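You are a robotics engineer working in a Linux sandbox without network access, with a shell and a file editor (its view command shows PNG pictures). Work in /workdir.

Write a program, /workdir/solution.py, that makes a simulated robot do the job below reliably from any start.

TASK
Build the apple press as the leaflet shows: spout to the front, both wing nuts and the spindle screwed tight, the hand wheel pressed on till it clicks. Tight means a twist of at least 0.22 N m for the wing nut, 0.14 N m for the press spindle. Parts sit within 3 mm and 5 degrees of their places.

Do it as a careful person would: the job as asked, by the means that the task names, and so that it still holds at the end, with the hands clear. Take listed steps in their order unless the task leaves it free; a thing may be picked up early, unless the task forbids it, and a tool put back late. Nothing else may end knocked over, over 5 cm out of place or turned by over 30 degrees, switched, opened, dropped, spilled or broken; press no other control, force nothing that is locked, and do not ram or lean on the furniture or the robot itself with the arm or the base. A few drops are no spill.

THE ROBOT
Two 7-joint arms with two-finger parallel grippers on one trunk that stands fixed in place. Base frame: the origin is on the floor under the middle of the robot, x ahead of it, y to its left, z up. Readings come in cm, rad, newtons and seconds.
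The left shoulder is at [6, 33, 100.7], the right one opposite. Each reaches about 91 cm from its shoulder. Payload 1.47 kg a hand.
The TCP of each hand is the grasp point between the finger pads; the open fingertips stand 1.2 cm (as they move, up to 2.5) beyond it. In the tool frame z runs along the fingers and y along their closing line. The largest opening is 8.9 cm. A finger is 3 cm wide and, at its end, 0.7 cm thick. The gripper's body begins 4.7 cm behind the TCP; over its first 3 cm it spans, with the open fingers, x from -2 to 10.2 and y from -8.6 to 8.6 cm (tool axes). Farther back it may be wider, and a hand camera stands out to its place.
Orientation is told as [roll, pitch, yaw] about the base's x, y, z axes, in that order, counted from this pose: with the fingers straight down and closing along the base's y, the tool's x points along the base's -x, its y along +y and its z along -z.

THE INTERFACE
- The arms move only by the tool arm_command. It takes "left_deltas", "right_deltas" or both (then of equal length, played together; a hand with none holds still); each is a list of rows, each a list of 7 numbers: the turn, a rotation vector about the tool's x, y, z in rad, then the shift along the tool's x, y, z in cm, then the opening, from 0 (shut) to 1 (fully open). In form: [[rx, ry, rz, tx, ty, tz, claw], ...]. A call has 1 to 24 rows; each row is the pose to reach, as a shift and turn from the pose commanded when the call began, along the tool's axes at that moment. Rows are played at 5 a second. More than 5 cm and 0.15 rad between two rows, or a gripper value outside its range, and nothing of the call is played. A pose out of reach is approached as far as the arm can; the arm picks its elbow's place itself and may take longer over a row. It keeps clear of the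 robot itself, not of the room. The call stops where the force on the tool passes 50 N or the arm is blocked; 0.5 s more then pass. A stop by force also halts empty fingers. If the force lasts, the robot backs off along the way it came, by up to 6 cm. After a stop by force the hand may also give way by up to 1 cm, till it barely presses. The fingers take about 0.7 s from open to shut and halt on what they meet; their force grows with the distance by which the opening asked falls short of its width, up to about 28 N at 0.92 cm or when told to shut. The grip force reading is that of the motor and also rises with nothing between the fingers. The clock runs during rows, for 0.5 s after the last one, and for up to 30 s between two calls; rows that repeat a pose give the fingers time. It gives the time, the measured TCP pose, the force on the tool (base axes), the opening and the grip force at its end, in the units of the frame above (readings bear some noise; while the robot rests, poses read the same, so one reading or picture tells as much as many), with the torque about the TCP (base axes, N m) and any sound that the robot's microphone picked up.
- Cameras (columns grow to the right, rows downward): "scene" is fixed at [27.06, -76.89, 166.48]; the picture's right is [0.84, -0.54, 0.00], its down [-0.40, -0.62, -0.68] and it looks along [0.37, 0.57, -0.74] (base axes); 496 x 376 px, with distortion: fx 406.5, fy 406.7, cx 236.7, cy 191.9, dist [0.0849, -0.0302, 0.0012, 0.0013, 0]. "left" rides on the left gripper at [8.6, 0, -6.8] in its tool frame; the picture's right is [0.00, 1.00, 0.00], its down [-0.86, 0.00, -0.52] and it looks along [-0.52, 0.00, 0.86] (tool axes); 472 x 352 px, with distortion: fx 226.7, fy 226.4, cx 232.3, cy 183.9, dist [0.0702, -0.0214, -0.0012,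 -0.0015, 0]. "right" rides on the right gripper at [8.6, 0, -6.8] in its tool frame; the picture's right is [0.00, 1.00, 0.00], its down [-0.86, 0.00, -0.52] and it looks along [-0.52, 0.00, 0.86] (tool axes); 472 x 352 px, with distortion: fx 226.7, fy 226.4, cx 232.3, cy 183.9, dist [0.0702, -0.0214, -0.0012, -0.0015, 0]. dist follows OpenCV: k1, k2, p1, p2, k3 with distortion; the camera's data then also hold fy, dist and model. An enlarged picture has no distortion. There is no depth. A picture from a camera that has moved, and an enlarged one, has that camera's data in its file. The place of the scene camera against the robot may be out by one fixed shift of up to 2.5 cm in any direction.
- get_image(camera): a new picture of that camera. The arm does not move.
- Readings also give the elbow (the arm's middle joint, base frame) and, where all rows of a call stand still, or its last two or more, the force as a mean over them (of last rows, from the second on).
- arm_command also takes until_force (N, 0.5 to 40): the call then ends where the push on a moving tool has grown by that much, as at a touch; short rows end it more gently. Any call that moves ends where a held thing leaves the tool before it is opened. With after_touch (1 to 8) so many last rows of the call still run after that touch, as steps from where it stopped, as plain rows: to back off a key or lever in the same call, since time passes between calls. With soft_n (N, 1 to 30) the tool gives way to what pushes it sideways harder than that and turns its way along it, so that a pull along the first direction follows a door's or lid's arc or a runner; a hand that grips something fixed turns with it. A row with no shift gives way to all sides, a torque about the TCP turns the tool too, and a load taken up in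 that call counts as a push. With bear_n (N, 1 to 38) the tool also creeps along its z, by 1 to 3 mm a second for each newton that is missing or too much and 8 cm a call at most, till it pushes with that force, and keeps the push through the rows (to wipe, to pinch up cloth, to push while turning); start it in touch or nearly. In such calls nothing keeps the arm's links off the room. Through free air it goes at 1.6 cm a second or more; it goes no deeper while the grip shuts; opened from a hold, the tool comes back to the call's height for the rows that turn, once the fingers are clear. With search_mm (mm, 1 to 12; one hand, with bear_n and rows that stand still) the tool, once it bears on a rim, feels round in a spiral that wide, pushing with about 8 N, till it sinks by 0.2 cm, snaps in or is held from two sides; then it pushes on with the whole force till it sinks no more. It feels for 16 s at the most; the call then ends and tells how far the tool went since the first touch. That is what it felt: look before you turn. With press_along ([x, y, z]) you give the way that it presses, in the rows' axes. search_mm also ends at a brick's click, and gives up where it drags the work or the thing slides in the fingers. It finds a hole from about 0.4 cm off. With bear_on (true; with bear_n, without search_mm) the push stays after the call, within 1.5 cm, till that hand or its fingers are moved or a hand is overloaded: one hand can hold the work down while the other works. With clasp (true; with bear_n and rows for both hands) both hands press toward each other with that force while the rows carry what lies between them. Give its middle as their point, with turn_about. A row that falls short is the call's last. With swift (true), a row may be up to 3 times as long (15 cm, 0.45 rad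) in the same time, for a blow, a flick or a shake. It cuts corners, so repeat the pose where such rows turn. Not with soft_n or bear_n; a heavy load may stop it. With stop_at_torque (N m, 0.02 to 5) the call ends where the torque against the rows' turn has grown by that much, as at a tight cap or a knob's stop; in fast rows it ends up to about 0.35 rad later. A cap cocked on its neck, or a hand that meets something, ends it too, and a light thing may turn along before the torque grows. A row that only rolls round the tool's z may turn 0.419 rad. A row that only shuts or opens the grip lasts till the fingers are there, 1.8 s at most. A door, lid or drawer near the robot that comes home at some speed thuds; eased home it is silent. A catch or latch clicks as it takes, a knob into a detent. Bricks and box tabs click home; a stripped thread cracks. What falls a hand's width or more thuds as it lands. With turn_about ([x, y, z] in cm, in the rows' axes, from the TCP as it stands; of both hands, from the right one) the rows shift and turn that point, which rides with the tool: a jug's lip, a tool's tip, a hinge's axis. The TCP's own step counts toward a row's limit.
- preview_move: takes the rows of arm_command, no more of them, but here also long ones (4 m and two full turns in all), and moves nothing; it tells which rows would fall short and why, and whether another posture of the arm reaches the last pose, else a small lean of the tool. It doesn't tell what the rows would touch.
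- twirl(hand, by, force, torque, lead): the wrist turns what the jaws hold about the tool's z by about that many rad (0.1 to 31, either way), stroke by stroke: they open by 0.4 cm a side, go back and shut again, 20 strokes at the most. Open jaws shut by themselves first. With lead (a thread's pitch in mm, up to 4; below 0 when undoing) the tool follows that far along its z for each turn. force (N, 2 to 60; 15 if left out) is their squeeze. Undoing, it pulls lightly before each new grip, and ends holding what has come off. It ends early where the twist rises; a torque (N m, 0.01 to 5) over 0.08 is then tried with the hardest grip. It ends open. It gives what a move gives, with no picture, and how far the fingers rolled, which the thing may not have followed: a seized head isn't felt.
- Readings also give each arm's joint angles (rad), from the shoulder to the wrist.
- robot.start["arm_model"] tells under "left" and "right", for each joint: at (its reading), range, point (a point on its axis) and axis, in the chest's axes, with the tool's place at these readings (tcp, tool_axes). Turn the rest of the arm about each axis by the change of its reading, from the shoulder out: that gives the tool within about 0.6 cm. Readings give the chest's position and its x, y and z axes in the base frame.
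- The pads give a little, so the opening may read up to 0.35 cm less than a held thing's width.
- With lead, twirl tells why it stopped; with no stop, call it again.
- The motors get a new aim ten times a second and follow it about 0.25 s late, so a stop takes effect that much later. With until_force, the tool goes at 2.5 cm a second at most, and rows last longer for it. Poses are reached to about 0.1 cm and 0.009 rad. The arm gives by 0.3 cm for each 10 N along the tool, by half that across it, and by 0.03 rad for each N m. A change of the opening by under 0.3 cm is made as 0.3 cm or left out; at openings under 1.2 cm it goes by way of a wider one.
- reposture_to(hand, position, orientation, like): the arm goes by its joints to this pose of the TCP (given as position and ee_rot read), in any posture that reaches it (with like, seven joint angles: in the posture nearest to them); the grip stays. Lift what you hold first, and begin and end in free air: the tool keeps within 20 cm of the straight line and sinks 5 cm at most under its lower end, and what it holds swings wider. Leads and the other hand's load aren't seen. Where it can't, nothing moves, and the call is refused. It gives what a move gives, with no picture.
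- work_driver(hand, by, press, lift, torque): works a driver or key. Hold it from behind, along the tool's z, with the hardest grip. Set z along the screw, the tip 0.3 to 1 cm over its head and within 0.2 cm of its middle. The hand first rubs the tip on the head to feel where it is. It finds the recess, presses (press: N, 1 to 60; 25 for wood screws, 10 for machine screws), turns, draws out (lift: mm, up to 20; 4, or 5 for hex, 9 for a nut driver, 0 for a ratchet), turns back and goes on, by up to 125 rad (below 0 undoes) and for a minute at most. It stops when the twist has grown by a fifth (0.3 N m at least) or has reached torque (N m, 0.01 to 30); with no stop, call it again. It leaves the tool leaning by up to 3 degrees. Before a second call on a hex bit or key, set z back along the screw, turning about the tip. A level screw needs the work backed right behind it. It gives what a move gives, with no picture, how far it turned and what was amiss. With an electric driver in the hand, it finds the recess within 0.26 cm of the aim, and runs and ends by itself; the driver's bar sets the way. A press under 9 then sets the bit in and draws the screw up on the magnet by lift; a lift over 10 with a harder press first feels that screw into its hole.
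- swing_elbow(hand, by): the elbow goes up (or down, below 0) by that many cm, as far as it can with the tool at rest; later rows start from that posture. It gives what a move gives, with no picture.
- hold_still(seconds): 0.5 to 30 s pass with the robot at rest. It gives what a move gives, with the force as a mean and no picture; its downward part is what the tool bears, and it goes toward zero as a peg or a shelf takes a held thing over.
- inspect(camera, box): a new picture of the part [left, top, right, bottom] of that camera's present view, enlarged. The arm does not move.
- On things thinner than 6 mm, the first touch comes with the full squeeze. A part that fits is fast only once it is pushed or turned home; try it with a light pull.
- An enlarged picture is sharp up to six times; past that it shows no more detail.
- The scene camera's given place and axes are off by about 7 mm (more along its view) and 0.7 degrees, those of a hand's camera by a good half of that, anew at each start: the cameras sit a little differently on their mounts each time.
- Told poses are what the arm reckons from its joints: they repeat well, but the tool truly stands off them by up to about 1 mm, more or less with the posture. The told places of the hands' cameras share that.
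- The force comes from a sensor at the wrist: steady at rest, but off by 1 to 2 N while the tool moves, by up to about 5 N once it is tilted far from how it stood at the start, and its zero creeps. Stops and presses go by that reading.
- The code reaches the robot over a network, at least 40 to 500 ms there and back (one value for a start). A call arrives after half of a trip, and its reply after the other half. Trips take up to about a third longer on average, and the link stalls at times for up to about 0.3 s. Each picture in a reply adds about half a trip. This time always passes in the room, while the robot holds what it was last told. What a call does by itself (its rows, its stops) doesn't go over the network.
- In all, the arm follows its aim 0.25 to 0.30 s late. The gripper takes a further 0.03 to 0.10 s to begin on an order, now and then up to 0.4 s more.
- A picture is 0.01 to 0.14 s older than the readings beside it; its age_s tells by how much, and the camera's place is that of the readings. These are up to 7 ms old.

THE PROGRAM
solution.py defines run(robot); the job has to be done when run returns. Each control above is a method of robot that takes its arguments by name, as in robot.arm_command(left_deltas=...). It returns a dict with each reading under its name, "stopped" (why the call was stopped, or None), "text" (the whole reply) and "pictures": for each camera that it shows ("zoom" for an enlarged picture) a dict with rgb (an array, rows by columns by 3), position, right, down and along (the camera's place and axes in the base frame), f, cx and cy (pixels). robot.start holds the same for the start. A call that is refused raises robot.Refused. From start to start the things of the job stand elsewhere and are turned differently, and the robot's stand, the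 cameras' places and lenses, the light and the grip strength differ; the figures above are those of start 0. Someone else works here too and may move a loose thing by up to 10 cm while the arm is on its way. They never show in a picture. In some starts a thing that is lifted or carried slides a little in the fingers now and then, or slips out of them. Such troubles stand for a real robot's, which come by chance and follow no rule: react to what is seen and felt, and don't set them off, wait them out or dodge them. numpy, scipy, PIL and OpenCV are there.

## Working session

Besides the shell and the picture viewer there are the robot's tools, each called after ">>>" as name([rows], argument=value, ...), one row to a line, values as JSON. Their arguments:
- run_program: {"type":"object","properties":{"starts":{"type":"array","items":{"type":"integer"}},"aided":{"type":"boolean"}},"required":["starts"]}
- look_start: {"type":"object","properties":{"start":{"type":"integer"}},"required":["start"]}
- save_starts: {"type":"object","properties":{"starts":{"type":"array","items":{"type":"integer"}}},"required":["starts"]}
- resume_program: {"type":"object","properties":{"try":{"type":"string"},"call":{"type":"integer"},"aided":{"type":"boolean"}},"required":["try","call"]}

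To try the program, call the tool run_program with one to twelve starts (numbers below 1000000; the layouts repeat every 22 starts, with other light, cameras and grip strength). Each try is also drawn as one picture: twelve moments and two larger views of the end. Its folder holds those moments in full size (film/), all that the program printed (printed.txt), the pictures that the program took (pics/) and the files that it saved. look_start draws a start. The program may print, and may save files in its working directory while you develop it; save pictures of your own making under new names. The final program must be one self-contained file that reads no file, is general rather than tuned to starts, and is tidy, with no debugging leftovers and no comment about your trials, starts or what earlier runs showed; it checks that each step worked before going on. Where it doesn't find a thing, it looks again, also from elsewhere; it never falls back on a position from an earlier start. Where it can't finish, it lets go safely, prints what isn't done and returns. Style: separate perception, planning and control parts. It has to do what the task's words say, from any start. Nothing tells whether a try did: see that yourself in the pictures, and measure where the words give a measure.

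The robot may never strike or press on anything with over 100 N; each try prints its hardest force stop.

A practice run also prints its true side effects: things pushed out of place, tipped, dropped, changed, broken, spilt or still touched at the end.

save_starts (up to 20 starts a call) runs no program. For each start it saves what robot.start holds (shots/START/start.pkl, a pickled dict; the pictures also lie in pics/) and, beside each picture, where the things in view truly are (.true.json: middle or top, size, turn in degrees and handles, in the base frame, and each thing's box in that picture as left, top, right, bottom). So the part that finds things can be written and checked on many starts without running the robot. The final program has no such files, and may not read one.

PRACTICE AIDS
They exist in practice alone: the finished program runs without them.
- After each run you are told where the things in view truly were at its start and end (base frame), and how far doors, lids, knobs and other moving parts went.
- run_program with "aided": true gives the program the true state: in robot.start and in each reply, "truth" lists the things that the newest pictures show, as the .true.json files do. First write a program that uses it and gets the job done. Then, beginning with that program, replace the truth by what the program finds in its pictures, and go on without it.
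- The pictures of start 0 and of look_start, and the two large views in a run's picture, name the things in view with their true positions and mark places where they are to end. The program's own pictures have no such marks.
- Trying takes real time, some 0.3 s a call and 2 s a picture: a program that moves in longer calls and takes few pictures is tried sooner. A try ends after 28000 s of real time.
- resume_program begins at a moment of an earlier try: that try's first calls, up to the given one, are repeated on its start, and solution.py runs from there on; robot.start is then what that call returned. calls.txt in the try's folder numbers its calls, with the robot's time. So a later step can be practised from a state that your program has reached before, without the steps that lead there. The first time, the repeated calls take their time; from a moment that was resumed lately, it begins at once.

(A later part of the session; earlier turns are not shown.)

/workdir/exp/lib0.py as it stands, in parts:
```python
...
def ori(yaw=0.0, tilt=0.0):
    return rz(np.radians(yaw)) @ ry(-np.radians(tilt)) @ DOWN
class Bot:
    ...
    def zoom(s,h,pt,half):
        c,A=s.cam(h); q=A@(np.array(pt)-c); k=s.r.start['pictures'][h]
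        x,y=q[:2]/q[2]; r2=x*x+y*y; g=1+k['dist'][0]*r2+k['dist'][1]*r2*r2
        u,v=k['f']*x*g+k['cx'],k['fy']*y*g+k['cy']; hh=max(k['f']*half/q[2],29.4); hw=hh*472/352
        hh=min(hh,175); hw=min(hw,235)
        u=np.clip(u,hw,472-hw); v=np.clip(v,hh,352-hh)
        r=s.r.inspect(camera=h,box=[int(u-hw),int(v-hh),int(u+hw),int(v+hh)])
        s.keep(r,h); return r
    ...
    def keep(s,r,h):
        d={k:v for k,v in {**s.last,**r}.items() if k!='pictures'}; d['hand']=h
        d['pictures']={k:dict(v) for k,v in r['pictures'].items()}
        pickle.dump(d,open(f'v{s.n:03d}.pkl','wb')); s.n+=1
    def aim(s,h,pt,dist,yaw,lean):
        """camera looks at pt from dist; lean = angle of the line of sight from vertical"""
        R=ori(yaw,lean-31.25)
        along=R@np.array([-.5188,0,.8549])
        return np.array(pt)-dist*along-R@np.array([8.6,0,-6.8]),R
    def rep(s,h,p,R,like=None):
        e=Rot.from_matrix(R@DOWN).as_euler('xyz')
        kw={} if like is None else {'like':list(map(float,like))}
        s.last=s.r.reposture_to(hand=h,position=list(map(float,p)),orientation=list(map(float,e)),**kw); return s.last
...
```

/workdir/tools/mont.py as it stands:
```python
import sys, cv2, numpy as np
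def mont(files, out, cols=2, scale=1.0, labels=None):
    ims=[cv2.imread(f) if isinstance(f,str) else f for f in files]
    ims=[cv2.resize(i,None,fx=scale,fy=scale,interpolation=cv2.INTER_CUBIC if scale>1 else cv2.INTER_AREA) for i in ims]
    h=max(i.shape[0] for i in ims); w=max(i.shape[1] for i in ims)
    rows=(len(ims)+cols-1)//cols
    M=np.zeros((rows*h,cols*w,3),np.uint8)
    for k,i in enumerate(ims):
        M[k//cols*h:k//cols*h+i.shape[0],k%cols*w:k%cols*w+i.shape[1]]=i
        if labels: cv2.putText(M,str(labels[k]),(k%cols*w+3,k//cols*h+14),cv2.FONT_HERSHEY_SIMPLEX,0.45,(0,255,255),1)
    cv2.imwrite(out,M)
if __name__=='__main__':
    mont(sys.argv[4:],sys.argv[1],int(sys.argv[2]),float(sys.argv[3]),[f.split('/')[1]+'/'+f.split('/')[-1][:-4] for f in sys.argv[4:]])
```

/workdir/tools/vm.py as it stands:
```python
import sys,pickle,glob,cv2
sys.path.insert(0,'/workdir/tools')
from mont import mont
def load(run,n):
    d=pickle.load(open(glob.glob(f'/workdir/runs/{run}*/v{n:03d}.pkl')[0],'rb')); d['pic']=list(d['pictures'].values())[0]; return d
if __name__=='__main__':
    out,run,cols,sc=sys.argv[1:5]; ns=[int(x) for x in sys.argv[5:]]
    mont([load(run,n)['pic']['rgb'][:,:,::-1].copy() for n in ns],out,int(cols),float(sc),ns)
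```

```bash
cd /workdir; cat > src/a_geometry.py <<'EOF'
"""Builds the apple press with two arms.

The file has five parts: geometry, the catalogue of parts, perception, planning and control.
Lengths are in cm, angles in rad, and poses are 4 x 4 matrices in the robot's base frame.
"""
import functools
import itertools
from dataclasses import dataclass, field

import cv2
import numpy as np
from scipy.spatial.transform import Rotation

# ======================================================================================
# Geometry
# ======================================================================================

PI = np.pi
DEG = PI / 180
EYE = np.eye(4)
UP = np.array([0.0, 0.0, 1.0])


def unit(v):
    v = np.asarray(v, float)
    return v / np.maximum(np.linalg.norm(v, axis=-1, keepdims=True), 1e-12)


def wrap(angle, period=2 * PI):
    return (angle + period / 2) % period - period / 2


def shift(x=0.0, y=0.0, z=0.0):
    pose = np.eye(4)
    pose[:3, 3] = x, y, z
    return pose


def turn(x=0.0, y=0.0, z=0.0):
    """The pose that turns by the rotation vector (x, y, z)."""
    pose = np.eye(4)
    pose[:3, :3] = cv2.Rodrigues(np.array([x, y, z], float))[0]
    return pose


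def inv(pose):
    back = np.eye(4)
    back[:3, :3] = pose[:3, :3].T
    back[:3, 3] = -pose[:3, :3].T @ pose[:3, 3]
    return back


def apply(pose, points):
    return np.asarray(points, float) @ pose[:3, :3].T + pose[:3, 3]


def rotvec(pose):
    return Rotation.from_matrix(pose[:3, :3]).as_rotvec()


def yaw_of(pose):
    return np.arctan2(pose[1, 0], pose[0, 0])


def tilt_of(pose):
    return np.arccos(np.clip(pose[2, 2], -1, 1))


def about(point, rotation):
    return shift(*point) @ rotation @ shift(*-np.asarray(point))


def gap(a, b):
    """Distance and angle between two poses."""
    step = inv(a) @ b
    return np.linalg.norm(step[:3, 3]), np.linalg.norm(rotvec(step))


def blend(a, b, share):
    step = inv(a) @ b
    return a @ shift(*share * step[:3, 3]) @ turn(*share * rotvec(step))


def spread(a, b, spacing):
    """Evenly spaced points between a and b, without the ends."""
    a, b = np.asarray(a, float), np.asarray(b, float)
    count = max(1, int(round(np.linalg.norm(b - a) / spacing)))
    return a + (b - a) * ((np.arange(count) + 0.5) / count)[:, None]


def rectangle(half_x, half_y, corner=0.0, facets=1):
    """Outline of a rectangle, anticlockwise, with its corners cut or rounded."""
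    points = []
    for k, (sx, sy) in enumerate(((1, 1), (-1, 1), (-1, -1), (1, -1))):
        for a in np.linspace(0, PI / 2, facets + 1 if corner else 1) + k * PI / 2:
            points.append((sx * (half_x - corner) + corner * np.cos(a), sy * (half_y - corner) + corner * np.sin(a)))
    return np.array(points)


def polygon(radius, sides):
    a = np.arange(sides) * 2 * PI / sides
    return radius * np.column_stack([np.cos(a), np.sin(a)])


def edge_rows(points, tangent, normal_a, normal_b, crease):
    """Edge samples as rows of: point, tangent, the two faces' normals, and 1 if it shows as a crease."""
    columns = [np.broadcast_to(c, points.shape) for c in (points, tangent, normal_a, normal_b)]
    return np.hstack(columns + [np.full((len(points), 1), float(crease))])


def moved_rows(pose, rows):
    """Rows that begin with a point and go on with directions, taken into another frame."""
    out = rows.copy()
    for k in range(0, rows.shape[1] - 2, 3):
        out[:, k:k + 3] = rows[:, k:k + 3] @ pose[:3, :3].T
    out[:, :3] += pose[:3, 3]
    return out


def line_mark(outline, z, spacing, at=EYE):
    """Edge samples of a closed outline that is drawn on, or sunk into, an upward face."""
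    corners = np.column_stack([outline, np.full(len(outline), z)])
    rows = [edge_rows(spread(a, b, spacing), unit(b - a), UP, UP, True)
            for a, b in zip(corners, np.roll(corners, -1, axis=0))]
    return moved_rows(at, np.vstack(rows))


def round_mark(radius, z, spacing, at=EYE):
    around = np.pad(polygon(1.0, max(20, int(2 * PI * radius / spacing))), ((0, 0), (0, 1)))
    return moved_rows(at, edge_rows(around * radius + UP * z, np.cross(UP, around), UP, UP, True))


class Solid:
    """A ring, a disc or a convex outline, drawn out along z from `low` to `high`."""

    def __init__(self, colour, low, high, radius=None, bore=0.0, outline=None, bevel=(0.0, 0.0), at=EYE):
        self.colour, self.low, self.high, self.bore, self.bevel = colour, low, high, bore, bevel
        self.at, self.back, self.round = at, inv(at), outline is None
        self.outline = polygon(radius, 72) if self.round else np.asarray(outline, float)
        sides = unit(np.roll(self.outline, -1, axis=0) - self.outline)
        self.normals = np.column_stack([sides[:, 1], -sides[:, 0]])
        self.offsets = (self.normals * self.outline).sum(1)
        self.radius = np.linalg.norm(self.outline, axis=1).max()
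        self.middle = apply(at, (0, 0, (low + high) / 2))
        self.extent = np.hypot(self.radius, (high - low) / 2)

    def distance(self, points):
        """Signed distance of points that are given in the part's frame."""
        p = apply(self.back, points)
        if self.round:
            r = np.hypot(p[:, 0], p[:, 1])
            side = np.maximum(r - self.radius, self.bore - r) if self.bore else r - self.radius
        else:
            side = (p[:, :2] @ self.normals.T - self.offsets).max(1)
        end = np.maximum(self.low - p[:, 2], p[:, 2] - self.high)
        return np.where((side > 0) & (end > 0), np.hypot(side, end), np.maximum(side, end))

    def hides(self, points, eye, shrink):
        """Which of the lines from the points to the eye pass through the solid."""
        p = apply(self.back, points)
        d = apply(self.back, eye) - p
        dz = np.where(np.abs(d[:, 2]) < 1e-9, 1e-9, d[:, 2])
        ta, tb = (self.low + shrink - p[:, 2]) / dz, (self.high - shrink - p[:, 2]) / dz
        enter, leave = np.maximum(np.minimum(ta, tb), 0), np.minimum(np.maximum(ta, tb), 1)
        p, d = p[:, :2], d[:, :2]
        if self.round:
            nearest = np.clip(-(p * d).sum(1) / ((d * d).sum(1) + 1e-12), enter, np.maximum(enter, leave))
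            r = [np.linalg.norm(p + t[:, None] * d, axis=1) for t in (nearest, enter, leave)]
            through = r[0] < self.radius - shrink
            if self.bore:
                through &= np.maximum(r[1], r[2]) > self.bore + shrink
            return through & (enter < leave)
        rate = d @ self.normals.T
        rate[np.abs(rate) < 1e-9] = 1e-9
        t = (self.offsets - shrink - p @ self.normals.T) / rate
        enter = np.maximum(enter, np.where(rate < 0, t, -np.inf).max(1))
        return enter < np.minimum(leave, np.where(rate > 0, t, np.inf).min(1))

    def _walls(self):
        """The outline and, for a ring, the bore: (corners, outward normals of the sides, bevels)."""
        yield self.outline, self.normals, self.bevel
        if self.bore:
            yield self.outline * self.bore / self.radius, -self.normals, (0.0, 0.0)

    def edges(self, spacing):
        rows = []
        for corners, normals, (foot, top) in self._walls():
            corners, normals = (np.pad(a, ((0, 0), (0, 1))) for a in (corners, normals))
            skip = max(1, min(3, int(spacing / np.linalg.norm(corners[1] - corners[0])))) if self.round else 1
            for k, (a, b, n) in enumerate(zip(corners, np.roll(corners, -1, axis=0), normals)):
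                upright = spread(a + UP * (self.low + foot), a + UP * (self.high - top), spacing)
                rows.append(edge_rows(upright, UP, n, normals[k - 1], n @ normals[k - 1] < 0.5))
                if k % skip:
                    continue
                along, tangent = spread(a, b, spacing), unit(b - a)
                for z, out, bevel in ((self.low, -UP, foot), (self.high, UP, top)):
                    if bevel:
                        slope = unit(n + out)
                        rows.append(edge_rows(along + UP * z - out * bevel, tangent, n, slope, False))
                        rows.append(edge_rows(along + UP * z - n * bevel, tangent, slope, out, False))
                    else:
                        rows.append(edge_rows(along + UP * z, tangent, n, out, True))
        return moved_rows(self.at, np.vstack(rows))

    def skin(self, spacing):
        """Rows of (point, normal) that cover the surface."""
        rows = []
        levels = np.linspace(self.low, self.high, 2 + int((self.high - self.low) / spacing))
        for corners, normals, _ in self._walls():
            skip = max(1, min(9, int(spacing / np.linalg.norm(corners[1] - corners[0])))) if self.round else 1
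            for a, b, n in list(zip(corners, np.roll(corners, -1, axis=0), normals))[::skip]:
                for p in np.linspace(a, b, 1 + int(np.linalg.norm(b - a) / spacing), endpoint=False):
                    rows += [(*p, z, *n, 0) for z in levels]
        (x0, y0), (x1, y1) = self.outline.min(0), self.outline.max(0)
        grid = np.array([(x, y, self.low) for x in spread([x0], [x1], spacing)[:, 0]
                         for y in spread([y0], [y1], spacing)[:, 0]])
        grid = grid[self.distance(apply(self.at, grid)) < 1e-6]
        rows += [(x, y, z, 0, 0, up) for x, y, _ in grid for z, up in ((self.low, -1), (self.high, 1))]
        return moved_rows(self.at, np.array(rows))


def block(colour, x, y, z, at=EYE):
    """A box between the given pairs of bounds."""
    outline = rectangle(abs(x[1] - x[0]) / 2, abs(y[1] - y[0]) / 2)
    return Solid(colour, min(z), max(z), outline=outline, at=at @ shift(np.mean(x), np.mean(y)))


class Shape:
    """A rigid thing made of solids, with the edges that a camera can see on it."""

    def __init__(self, solids, spacing, marks=(), drawn=None):
        self.solids, self.spacing = solids, spacing
        drawn = solids if drawn is None else drawn
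        self.edges = np.vstack([np.zeros((0, 13))] + [s.edges(spacing) for s in drawn] + list(marks))
        skins = [s.skin(min(2 * spacing, max(0.5, s.extent / 3))) for s in solids]
        colours = np.concatenate([[s.colour] * len(k) for s, k in zip(solids, skins)])
        skin = np.vstack(skins)
        outside = self.distance(skin[:, :3]) > -0.05
        self.skin, self.colours = skin[outside], colours[outside]
        self.points = self.skin[:, :3]
        self.middle = (self.points.min(0) + self.points.max(0)) / 2
        self.extent = np.linalg.norm(self.points - self.middle, axis=1).max()

    def distance(self, points):
        return np.min([s.distance(points) for s in self.solids], axis=0)

    def hides(self, points, eye, shrink=0.02):
        hidden = np.zeros(len(points), bool)
        for solid in self.solids:
            hidden |= solid.hides(points, eye, max(solid.bevel) * 0.6 + shrink)
        return hidden
EOF
python3 tools/meas.py
```

```text
(no output)
```

View /workdir/v/a.png

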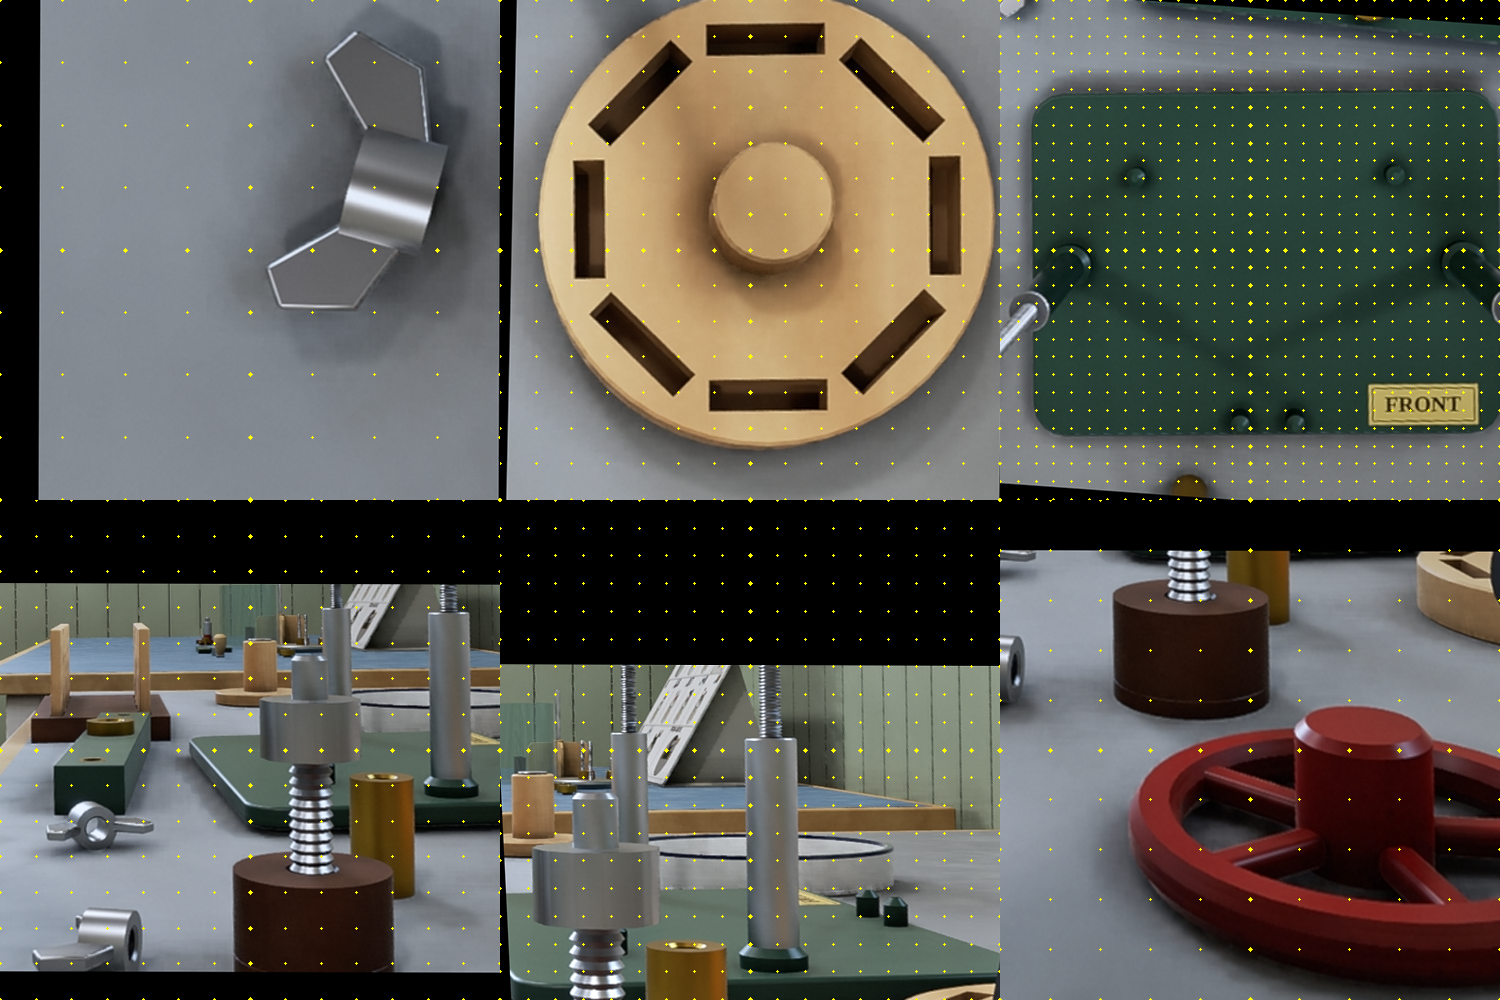

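```bash
cd /workdir; cat > src/c_fitting.py <<'EOF'


# ======================================================================================
# Perception: fitting shapes to pictures
# ======================================================================================

def camera_pose(picture):
    pose = shift(*picture["position"])
    axes = np.column_stack([picture["right"], picture["down"], picture["along"]])
    pose[:3, :3] = Rotation.from_matrix(axes).as_matrix()
    return pose


class View:
    """An undistorted picture, the true pose of its camera and the things that ride in front of it."""

    def __init__(self, picture, correction=EYE, riders=()):
        self.rgb = np.asarray(picture["rgb"], np.float32)
        self.f, self.centre = picture["f"], np.array([picture["cx"], picture["cy"]])
        self.size = np.array(self.rgb.shape[1::-1])
        self.told, self.riders = camera_pose(picture), list(riders)
        self.place(self.told @ correction)
        self._smooth, self._flow = {}, {}

    def place(self, pose):
        self.pose, self.back, self.eye = pose, inv(pose), pose[:3, 3]

    def project(self, points):
        p = apply(self.back, points)
        return self.centre + self.f * p[..., :2] / np.maximum(p[..., 2:], 1e-3)

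    def covers(self, points, border=4):
        pixels = self.project(points)
        return (pixels > border).all(-1) & (pixels < self.size - 1 - border).all(-1)

    def pixel_size(self, point):
        return max(apply(self.back, point)[2], 1.0) / self.f

    def on_level(self, pixels, z):
        """Where the pixels' lines of sight meet the height z."""
        rays = np.concatenate([(pixels - self.centre) / self.f, np.ones_like(pixels[..., :1])], -1)
        rays = rays @ self.pose[:3, :3].T
        return self.eye + rays * (z - self.eye[2]) / np.minimum(rays[..., 2:], -1e-3)

    def smooth(self, blur):
        blur = max(0.8, round(2 * blur) / 2)
        if blur not in self._smooth:
            self._smooth[blur] = cv2.GaussianBlur(self.rgb, (0, 0), blur)
        return self._smooth[blur]

    def flow(self, blur):
        """Per pixel, the doubled direction of the colour gradient: length 1 at an edge, 0 on a plain face."""
        blur = max(1.0, round(2 * blur) / 2)
        if blur not in self._flow:
            image = self.smooth(max(0.8, 0.5 * blur))
            dx, dy = (cv2.Sobel(image, cv2.CV_32F, *order, scale=0.125) for order in ((1, 0), (0, 1)))
            xx, yy, xy = (dx * dx).sum(2), (dy * dy).sum(2), (dx * dy).sum(2)
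            faint = (4.0 / max(1.0, 0.5 * blur)) ** 2
            flow = np.dstack([xx - yy, 2 * xy]) / (xx + yy + faint)[..., None]
            self._flow[blur] = cv2.GaussianBlur(flow, (0, 0), 0.5 * blur)
        return self._flow[blur]

    def in_sight(self, shape, pose, local, others):
        """Which of a shape's own points lie in the picture and are hidden by nothing."""
        points = apply(pose, local)
        seen = self.covers(points)
        seen[seen] = ~shape.hides(local[seen], apply(inv(pose), self.eye))
        middle = apply(pose, shape.middle) - self.eye
        for other, at in itertools.chain(self.riders, others):
            to_other = apply(at, other.middle) - self.eye
            along = np.clip(to_other @ middle / (middle @ middle), 0, 1)
            if seen.any() and np.linalg.norm(to_other - along * middle) < other.extent + along * shape.extent:
                back = inv(at)
                seen[seen] = ~other.hides(apply(back, points[seen]), apply(back, self.eye))
        return seen

    def contour(self, shape, pose, others=()):
        """The visible outline and creases of a shape: points and tangents in the base frame."""
        rows = shape.edges
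        sight = apply(inv(pose), self.eye) - rows[:, :3]
        a, b = (sight * rows[:, 6:9]).sum(1) > 0, (sight * rows[:, 9:12]).sum(1) > 0
        rows = rows[(a ^ b) | (a & (rows[:, 12] > 0))]
        rows = moved_rows(pose, rows[self.in_sight(shape, pose, rows[:, :3], others), :6])
        return rows[:, :3], rows[:, 3:]

    def across(self, points, tangents):
        """Pixels of contour points and the unit normals of the contour there."""
        pixels = self.project(points)
        along = unit(self.project(points + 0.01 * tangents) - pixels)
        return pixels, along[:, ::-1] * (-1, 1)

    def nearest_edges(self, pixels, normals, reach):
        """Offset along each normal to the best edge within `reach` pixels, and that edge's strength (0 to 1)."""
        step = max(0.6, reach / 8)
        offsets = step * np.arange(-10, 11)
        image, along = self.smooth(0.6 * step), normals[:, ::-1] * (1, -1)
        line = pixels[:, None] + offsets[:, None] * normals[:, None]
        strips = [sample(image, line + side * max(1.5, step) * along[:, None]) for side in (-1, 0, 1)]
        profile = sum(strips) / 3
        slope = np.linalg.norm(profile[:, 2:] - profile[:, :-2], axis=2)
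        askew = np.linalg.norm(strips[2] - strips[0], axis=2)[:, 2:-2] * step / max(1.5, step)
        left, mid, right = slope[:, :-2], slope[:, 1:-1], slope[:, 2:]
        strength = mid / (mid + 8.0 + 2 * askew) * ((mid >= left) & (mid > right))
        best = np.argmax(strength * np.sqrt(np.sqrt(mid)) * np.exp(-(offsets[2:-2] / reach) ** 2), axis=1)
        pick = np.arange(len(pixels)), best
        fine = 0.5 * (left[pick] - right[pick]) / np.minimum(left[pick] - 2 * mid[pick] + right[pick], -1e-6)
        return offsets[2:-2][best] + step * np.clip(fine, -0.5, 0.5), strength[pick]

    def measure(self, shape, pose, reach, others, centre):
        """Per contour point: its miss (cm), its weight, and the miss's change with a small shift and turn."""
        points, tangents = self.contour(shape, pose, others)
        if len(points) < 3:
            return np.zeros(0), np.zeros(0), np.zeros((0, 6))
        pixels, normals = self.across(points, tangents)
        pixel = self.pixel_size(points.mean(0))
        offset, strength = self.nearest_edges(pixels, normals, max(2.0, reach / pixel))
        p = apply(self.back, points)
        plane = np.column_stack([normals, -(normals * p[:, :2]).sum(1) / p[:, 2]]) @ self.pose[:3, :3].T
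        return offset * p[:, 2] / self.f, strength, np.hstack([plane, np.cross(points - centre, plane)])


def sample(image, pixels):
    pixels = np.asarray(pixels, np.float32)
    flat = pixels.reshape(-1, pixels.shape[-2], 2)
    values = cv2.remap(image, flat, None, cv2.INTER_LINEAR, borderMode=cv2.BORDER_REPLICATE)
    return values.reshape(pixels.shape[:-1] + image.shape[2:])


@dataclass
class Fit:
    pose: np.ndarray
    support: float
    count: int


def freedom(shifts, turns, axes=EYE):
    """How far a pose may be off: spreads of shift (cm) and turn (rad) along the axes of a frame."""
    spreads = np.zeros((6, 6))
    spreads[:3, :3], spreads[3:, 3:] = axes[:3, :3] * shifts, axes[:3, :3] * turns
    return spreads


ON_LEVEL = freedom((1, 1, 0), (0, 0, 0.3))
NEAR_LEVEL = freedom((1, 1, 0.15), (0, 0, 0.3))
LOOSE = freedom((1, 1, 0.5), (0.15, 0.15, 0.3))


def reaches(first, last=0.06):
    return np.geomspace(max(first, last), last, 4 + int(2.5 * np.log2(max(first, last) / last)))


def weigh(miss, strength, reach, pixel):
    scale = max(0.5 * reach, 0.7 * pixel)
    return strength ** 2 / (1 + (miss / scale) ** 2) ** 2 / (4 * scale) ** 2


def fit(views, shape, pose, spreads=ON_LEVEL, reach=0.4, others=(), centre=None):
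    """Moves a pose, as far as `spreads` allows, till the shape's contour lies on the pictures' edges."""
    anchor = shape.middle if centre is None else centre
    total = np.zeros(6)
    for window in reaches(reach):
        middle = apply(pose, anchor)
        normal, pull = np.eye(6), -total
        for view in views:
            miss, strength, change = view.measure(shape, pose, window, others, middle)
            weight, change = weigh(miss, strength, window, view.pixel_size(middle)), change @ spreads
            normal += change.T @ (change * weight[:, None])
            pull += change.T @ (weight * miss)
        step = np.linalg.solve(normal, pull)
        total += step
        move = spreads @ step
        pose = shift(*move[:3]) @ about(middle, turn(*move[3:])) @ pose
    return Fit(pose, *support(views, shape, pose, others))


def support(views, shape, pose, others=()):
    """The share of the visible contour that lies on an edge, and the number of its points."""
    hits, middle = [np.zeros(0)], apply(pose, shape.middle)
    for view in views:
        miss, strength, _ = view.measure(shape, pose, 0.08, others, middle)
        tolerance = max(0.06, view.pixel_size(middle))
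        hits.append(np.clip(2.5 * strength - 0.5, 0, 1) * np.exp(-(miss / tolerance) ** 4))
    hits = np.concatenate(hits)
    return hits.sum() / max(len(hits), 12), len(hits)
EOF
cat > tools/dims.py <<'EOF'
import sys; sys.path[:0]=['/workdir/tools']
exec(open('/workdir/src/a_geometry.py').read()); exec(open('/workdir/src/c_fitting.py').read())
from vm import load
from mont import mont
import pickle
def mkview(d,corr=EYE):
    p=dict(d['pic'])
    if 'dist' in p:
        K=np.array([[p['f'],0,p['cx']],[0,p['fy'],p['cy']],[0,0,1]]); K2=K.copy(); K2[1,1]=p['f']
        p['rgb']=cv2.undistort(p['rgb'],K,np.array(p['dist']),None,K2)
    v=View(p,corr); v.hand=d['hand']; v.d=d; return v
def draw(v,items,sc=1.0):
    im=cv2.resize(v.rgb[:,:,::-1].astype('u1'),None,fx=sc,fy=sc,interpolation=cv2.INTER_CUBIC)
    for sh,po in items:
        P,_=v.contour(sh,po)
        for x,y in (v.project(P)+.5)*sc-.5: cv2.circle(im,(int(round(x*16)),int(round(y*16))),12,(0,255,0),-1,cv2.LINE_AA,4)
    return im
def base(t=1.0,c=1.8,px=10.8,pr=.9,ph=9.6,rr=.4,fx=1.55,fy=-8.75,bx=7.2,by=5.0,pp=.5,pz=1.0,lx=8.7,ly=-7.8,lw=3.05,lh=1.15,bv=.15,cr=1.2,ch=.6):
    S=[Solid('green',0,t,outline=rectangle(13,9.5,c,5),bevel=(0,bv))]
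    for s in(-1,1):
        S+=[Solid('green',t,t+ch,cr,bevel=(0,.3),at=shift(s*px)),Solid('steel',t,ph,pr,at=shift(s*px)),Solid('steel',ph,17.9,rr,at=shift(s*px))]
        S+=[Solid('green',t,t+pz,pp,bevel=(0,.3),at=shift(s*x,y)) for x,y in((fx,fy),(bx,by))]
    return Shape(S,.4,[line_mark(rectangle(lw,lh),t,.2,shift(lx,ly))])
def disc(t=1.8,kr=1.6,R=5.0,sw=1.65,st=.44,bv=.08):
    S=[Solid('wood',0,t,6.3,bevel=(0,bv)),Solid('wood',t,3.2,kr,bevel=(0,.1))]
    return Shape(S,.3,[line_mark(rectangle(sw,st),t,.25,turn(z=k*PI/4)@shift(0,R)) for k in range(8)])
def hoop(ri=4.5,lw=.8,lz=0.0,bv=.1,lt=1.6):
    return Shape([Solid('red',0,1.6,6.0,ri,bevel=(bv,bv))]+[block('red',(-lw,lw),(s*5.9,s*7.8),(lz,lt)) for s in(-1,1)],.3)
def spacer(r=1.075,b=.53): return Shape([Solid('brass',0,4,r)],.15,[round_mark(b,4,.15)])
def beam(h=2.4,br=1.4,bb=.75,hx=10.8,hr=.7,hb=.48):
    return Shape([block('green',(-12.6,12.6),(-1.7,1.7),(0,h)),Solid('brass',h,3.2,br)],.35,[round_mark(bb,3.2,.2)]+[round_mark(r,h,.2,shift(s*hx)) for s in(-1,1) for r in(hr,hb)])
def pan(ri=7.65,fl=.3,pr=.8,pz=1.4,sr=.6,sz=.9,rz=2.15):
    return Shape([Solid('white',0,fl,7.9),Solid('white',0,rz,8,ri),Solid('blue',rz,2.4,8,ri),Solid('white',fl,pz,pr,bevel=(0,.15)),Solid('white',7.9,11.2,sr,at=shift(z=sz)@turn(x=PI/2))],.4)
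def plate(t=1.2,r=1.5,cr=1.0,h=6.1,bv=.2): return Shape([Solid('wood',0,t,4.35,bevel=(.1,.1)),Solid('wood',t,h,r,bevel=(0,bv)),Solid('steel',h,6.2,cr)],.25)
def stave(b=.1): return Shape([Solid('wood',0,7.5,outline=rectangle(1.6,.4,b),bevel=(b,b))],.2)
def wheel(R=4.5,ri=3.6,t=1.0,hr=1.25,h=2.8,sr=.35,sz=.5,bv=.25,hb=.2):
    return Shape([Solid('red',0,t,R,ri,bevel=(bv,bv)),Solid('red',0,h,hr,bevel=(0,hb))]+[Solid('red',hr-.1,ri+.1,sr,at=turn(z=k*2*PI/5)@shift(z=sz)@turn(y=PI/2)) for k in range(5)],.25)
def spindle(l=6.6,r=.6,cr=1.43,ch=1.7,pr=.5,ph=1.4):
    return Shape([Solid('steel',0,l,r),Solid('steel',l,l+ch,outline=polygon(cr,12)),Solid('steel',l+ch,l+ch+ph,pr,bevel=(0,.15))],.15)
def holder(r=2.2,h=3.0,b=.7): return Shape([Solid('brown',0,h,r)],.2,[round_mark(b,h,.2)])
def nut(r=.85,h=1.4,t=.18,a=.3,bx=1.85,bz=.75,cx=2.15,cz=1.85,dx=1.6,dz=2.25,e=1.35,b=.45):
    W=[(.8,a),(bx,bz),(cx,cz),(dx,dz),(.8,e)]
    return Shape([Solid('steel',0,h,r,b)]+[Solid('steel',-t,t,outline=W,at=turn(z=k*PI)@turn(x=PI/2)) for k in(0,1)],.1)
def rack(a=9.7,b=4.9,h=1.8): return Shape([block('brown',(-a,a),(-b,b),(0,h))],.4)
def at(x,y,z,yaw=0): return shift(x,y,z)@turn(z=yaw*DEG)
def BA(V,things,corr,sched,hands=None):
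    for w in sched:
        names=list(things); n=12+6*len(names); H=np.eye(n)*.05; g=np.zeros(n)
        for v in V:
            v.place(v.told@corr[v.hand]); ho=0 if v.hand=='left' else 6
            for i,k in enumerate(names):
                sh,po,S=things[k]; c=apply(po,sh.middle)
                miss,st,J=v.measure(sh,po,w,[(a,b) for kk,(a,b,_) in things.items() if kk!=k],c)
                if not len(miss): continue
                wt=weigh(miss,st,w,v.pixel_size(c)); wt*=min(1,(v.pixel_size(c)/.04)**-1)
                F=np.zeros((len(miss),n)); F[:,12+6*i:18+6*i]=J@S
                Rm=v.pose[:3,:3]; F[:,ho:ho+3]=-J[:,:3]@Rm; F[:,ho+3:ho+6]=-(J[:,3:]+np.cross(c-v.eye,J[:,:3]))@Rm*.02
                H+=F.T@(F*wt[:,None]); g+=F.T@(wt*miss)
        s=np.linalg.solve(H,g)
        for h,o in(('left',0),('right',6)): corr[h]=corr[h]@shift(*s[o:o+3])@turn(*s[o+3:o+6]*.02)
        for i,k in enumerate(names):
            sh,po,S=things[k]; m=S@s[12+6*i:18+6*i]; things[k][1]=shift(*m[:3])@about(apply(po,sh.middle),turn(*m[3:]))@po
    for v in V: v.place(v.told@corr[v.hand])
    for h in corr: print(h,corr[h][:3,3].round(3),(rotvec(corr[h])/DEG).round(3))
    for k,(sh,po,_) in things.items(): print(k,po[:3,3].round(2),round(yaw_of(po)/DEG,1),end='; ')
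    print()
if __name__=='__main__':
    V=[mkview(load('005',n)) for n in range(66)]
    corr={'left':EYE.copy(),'right':EYE.copy()}
    Z=ON_LEVEL*0.03
    th={'disc':[disc(),at(79.8,-34.1,74,1),Z],'base':[base(),at(72.4,-10.9,74,94),Z],'hoop':[hoop(),at(85.1,-52.9,74,51),Z],'beam':[beam(),at(57.4,-6.3,74,87),Z],
        'sp':[spacer(),at(67.6,-33.7,74),Z],'plate':[plate(),at(70.4,37.3,74),Z],'pan':[pan(),at(80.3+.2*0+1.6*np.sin(83*DEG),15.4+1.6*np.cos(83*DEG),74,-83),Z]}
    for k in th: th[k][2]=ON_LEVEL*0
    BA(V,th,corr,[1.5,1.5,1.2,1,.8,.6,.5,.4,.3,.3,.2])
    for k in th: th[k][2]=ON_LEVEL
    BA(V,th,corr,[.3,.2,.2,.15,.1,.1,.1])
    pickle.dump((corr,{k:t[1] for k,t in th.items()}),open('/workdir/v/ba0.pkl','wb'))
    it=[(a,b) for a,b,_ in th.values()]
    mont([draw(V[n],it) for n in (7,8,17,36,38,34,52,61,64)],'/workdir/v/a.png',3)
EOF
time python3 tools/dims.py
```

```text
left [0.    0.396 0.673] [-0.028 -0.118 -0.314]
right [0.495 0.212 0.598] [-0.412  0.468  0.524]
disc [ 79.8 -34.1  74. ] 1.0; base [ 72.4 -10.9  74. ] 94.0; hoop [ 85.1 -52.9  74. ] 51.0; beam [57.4 -6.3 74. ] 87.0; sp [ 67.6 -33.7  74. ] 0.0; plate [70.4 37.3 74. ] 0.0; pan [81.89 15.59 74.  ] -83.0; 
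left [-0.079  0.379  0.7  ] [-0.061 -0.024 -0.451]
right [0.395 0.126 0.476] [-0.43   0.495  0.533]
disc [ 79.94 -34.02  74.  ] 1.0; base [ 72.55 -10.83  74.  ] 93.9; hoop [ 85.22 -52.84  74.  ] 50.8; beam [57.47 -6.23 74.  ] 86.9; sp [ 67.77 -33.6   74.  ] 32.7; plate [70.39 37.3  74.  ] -0.9; pan [81.9  15.65 74.  ] -83.0; 
real	0m18.345s
user	0m32.351s
sys	0m1.702s
```

View /workdir/v/a.png

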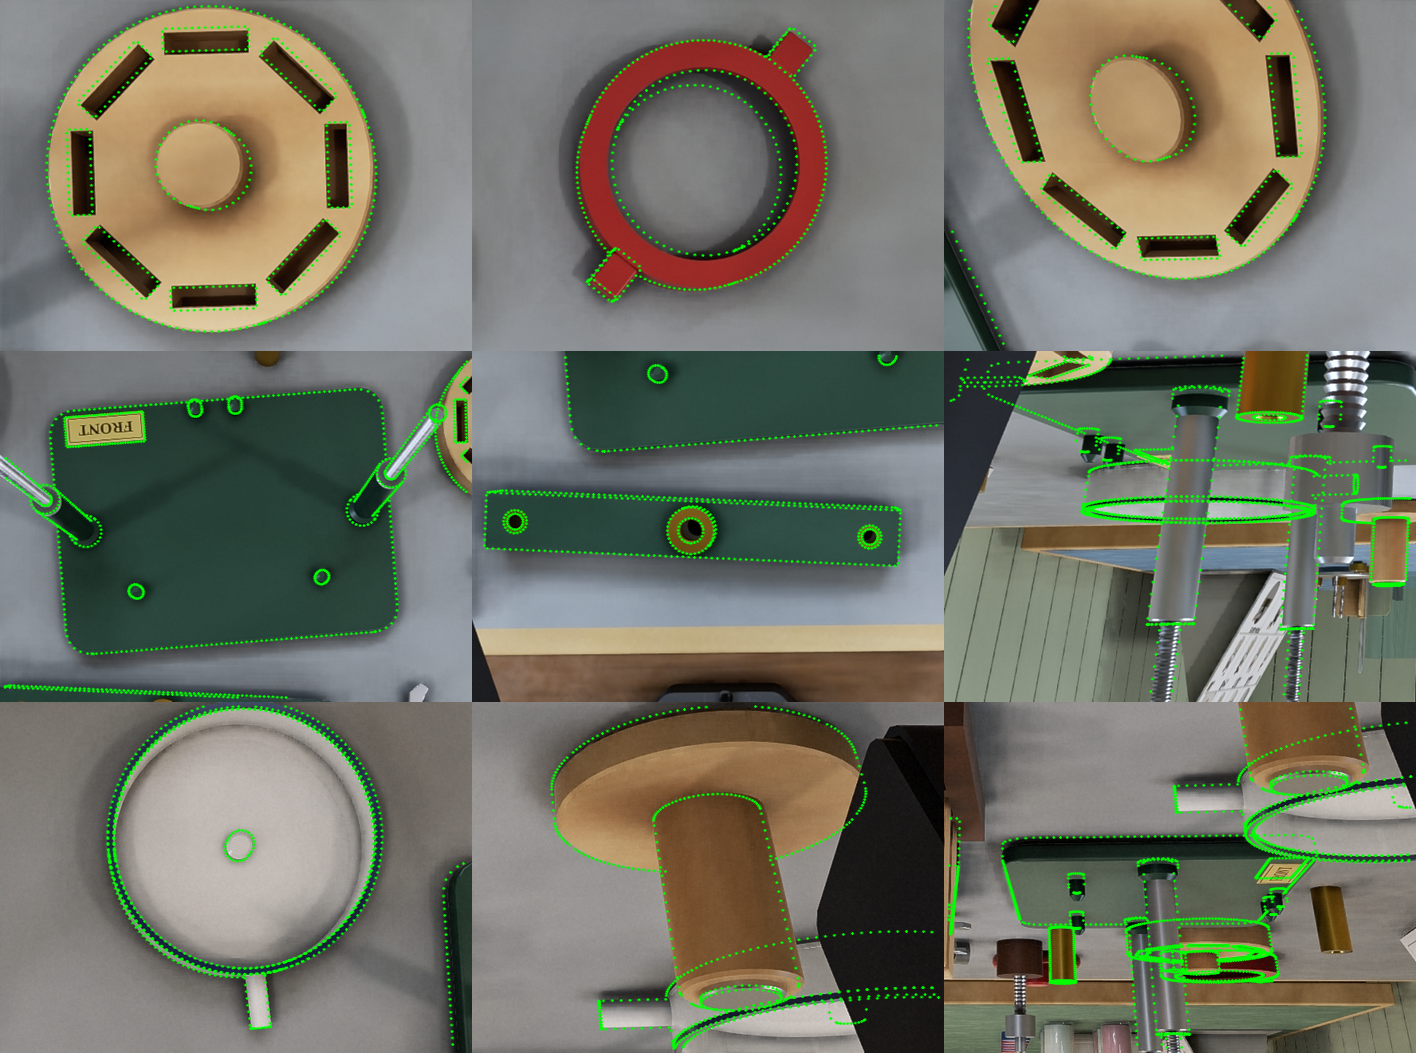

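```bash
cd /workdir; cat > exp/e4.py <<'EOF'
def run(robot):
    b=Bot(robot)
    def still(): b.last=robot.hold_still(seconds=0.6)
    def box(h,bx): b.keep(robot.inspect(camera=h,box=bx),h)
    def like(h,p,j7=0):
        az=np.arctan2(p[1]-(33 if h=='left' else -33),p[0]-6)*(-1 if h=='left' else 1)
        return [az,0,0,1.9,0,.6,az*(1 if h=='right' else -1)+j7]
    def go(h,p,R,j7=0):
        try: b.rep(h,p,R,like(h,p,j7))
        except robot.Refused as e: print('refused',h,p,e)
        still()
    go('left',[53,24,112],ori(180,-31.25))
    for h,ys,fp in (('right',(-10,-36,-60),[70,-58,104]),('left',(24,),[70,32,104])):
        for y in ys:
            go(h,[53,y,112],ori(180,-31.25))
            box(h,[70,0,400,246]); box(h,[138,95,326,235]); box(h,[138,0,326,140])
        go(h,fp,ori(180,-50))
        for c,bx in((1,[45,72,425,352]),(0.55,[100,150,370,352]),(0.2,[130,190,340,346])):
            b.move(h,b.pose(h)[0],claw=c); still(); box(h,bx)
        b.move(h,b.pose(h)[0],claw=1)
    for h,pt,views in(('left',[66,18,75],((180,0),(110,20),(250,20),(180,30),(290,35))),('right',[70,-32,75],((180,0),(100,20),(250,20),(180,30),(60,35)))):
        for yaw,lean in views:
            p,R=b.aim(h,pt,36,yaw,lean)
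            go(h,p,R,-np.radians(yaw-180)); b.zoom(h,pt,17)
        go(h,[45,35*(1 if h=='left' else -1),112],ori(180,-31.25))
EOF
cat exp/lib0.py exp/e4.py > solution.py
```

```text
(no output)
```

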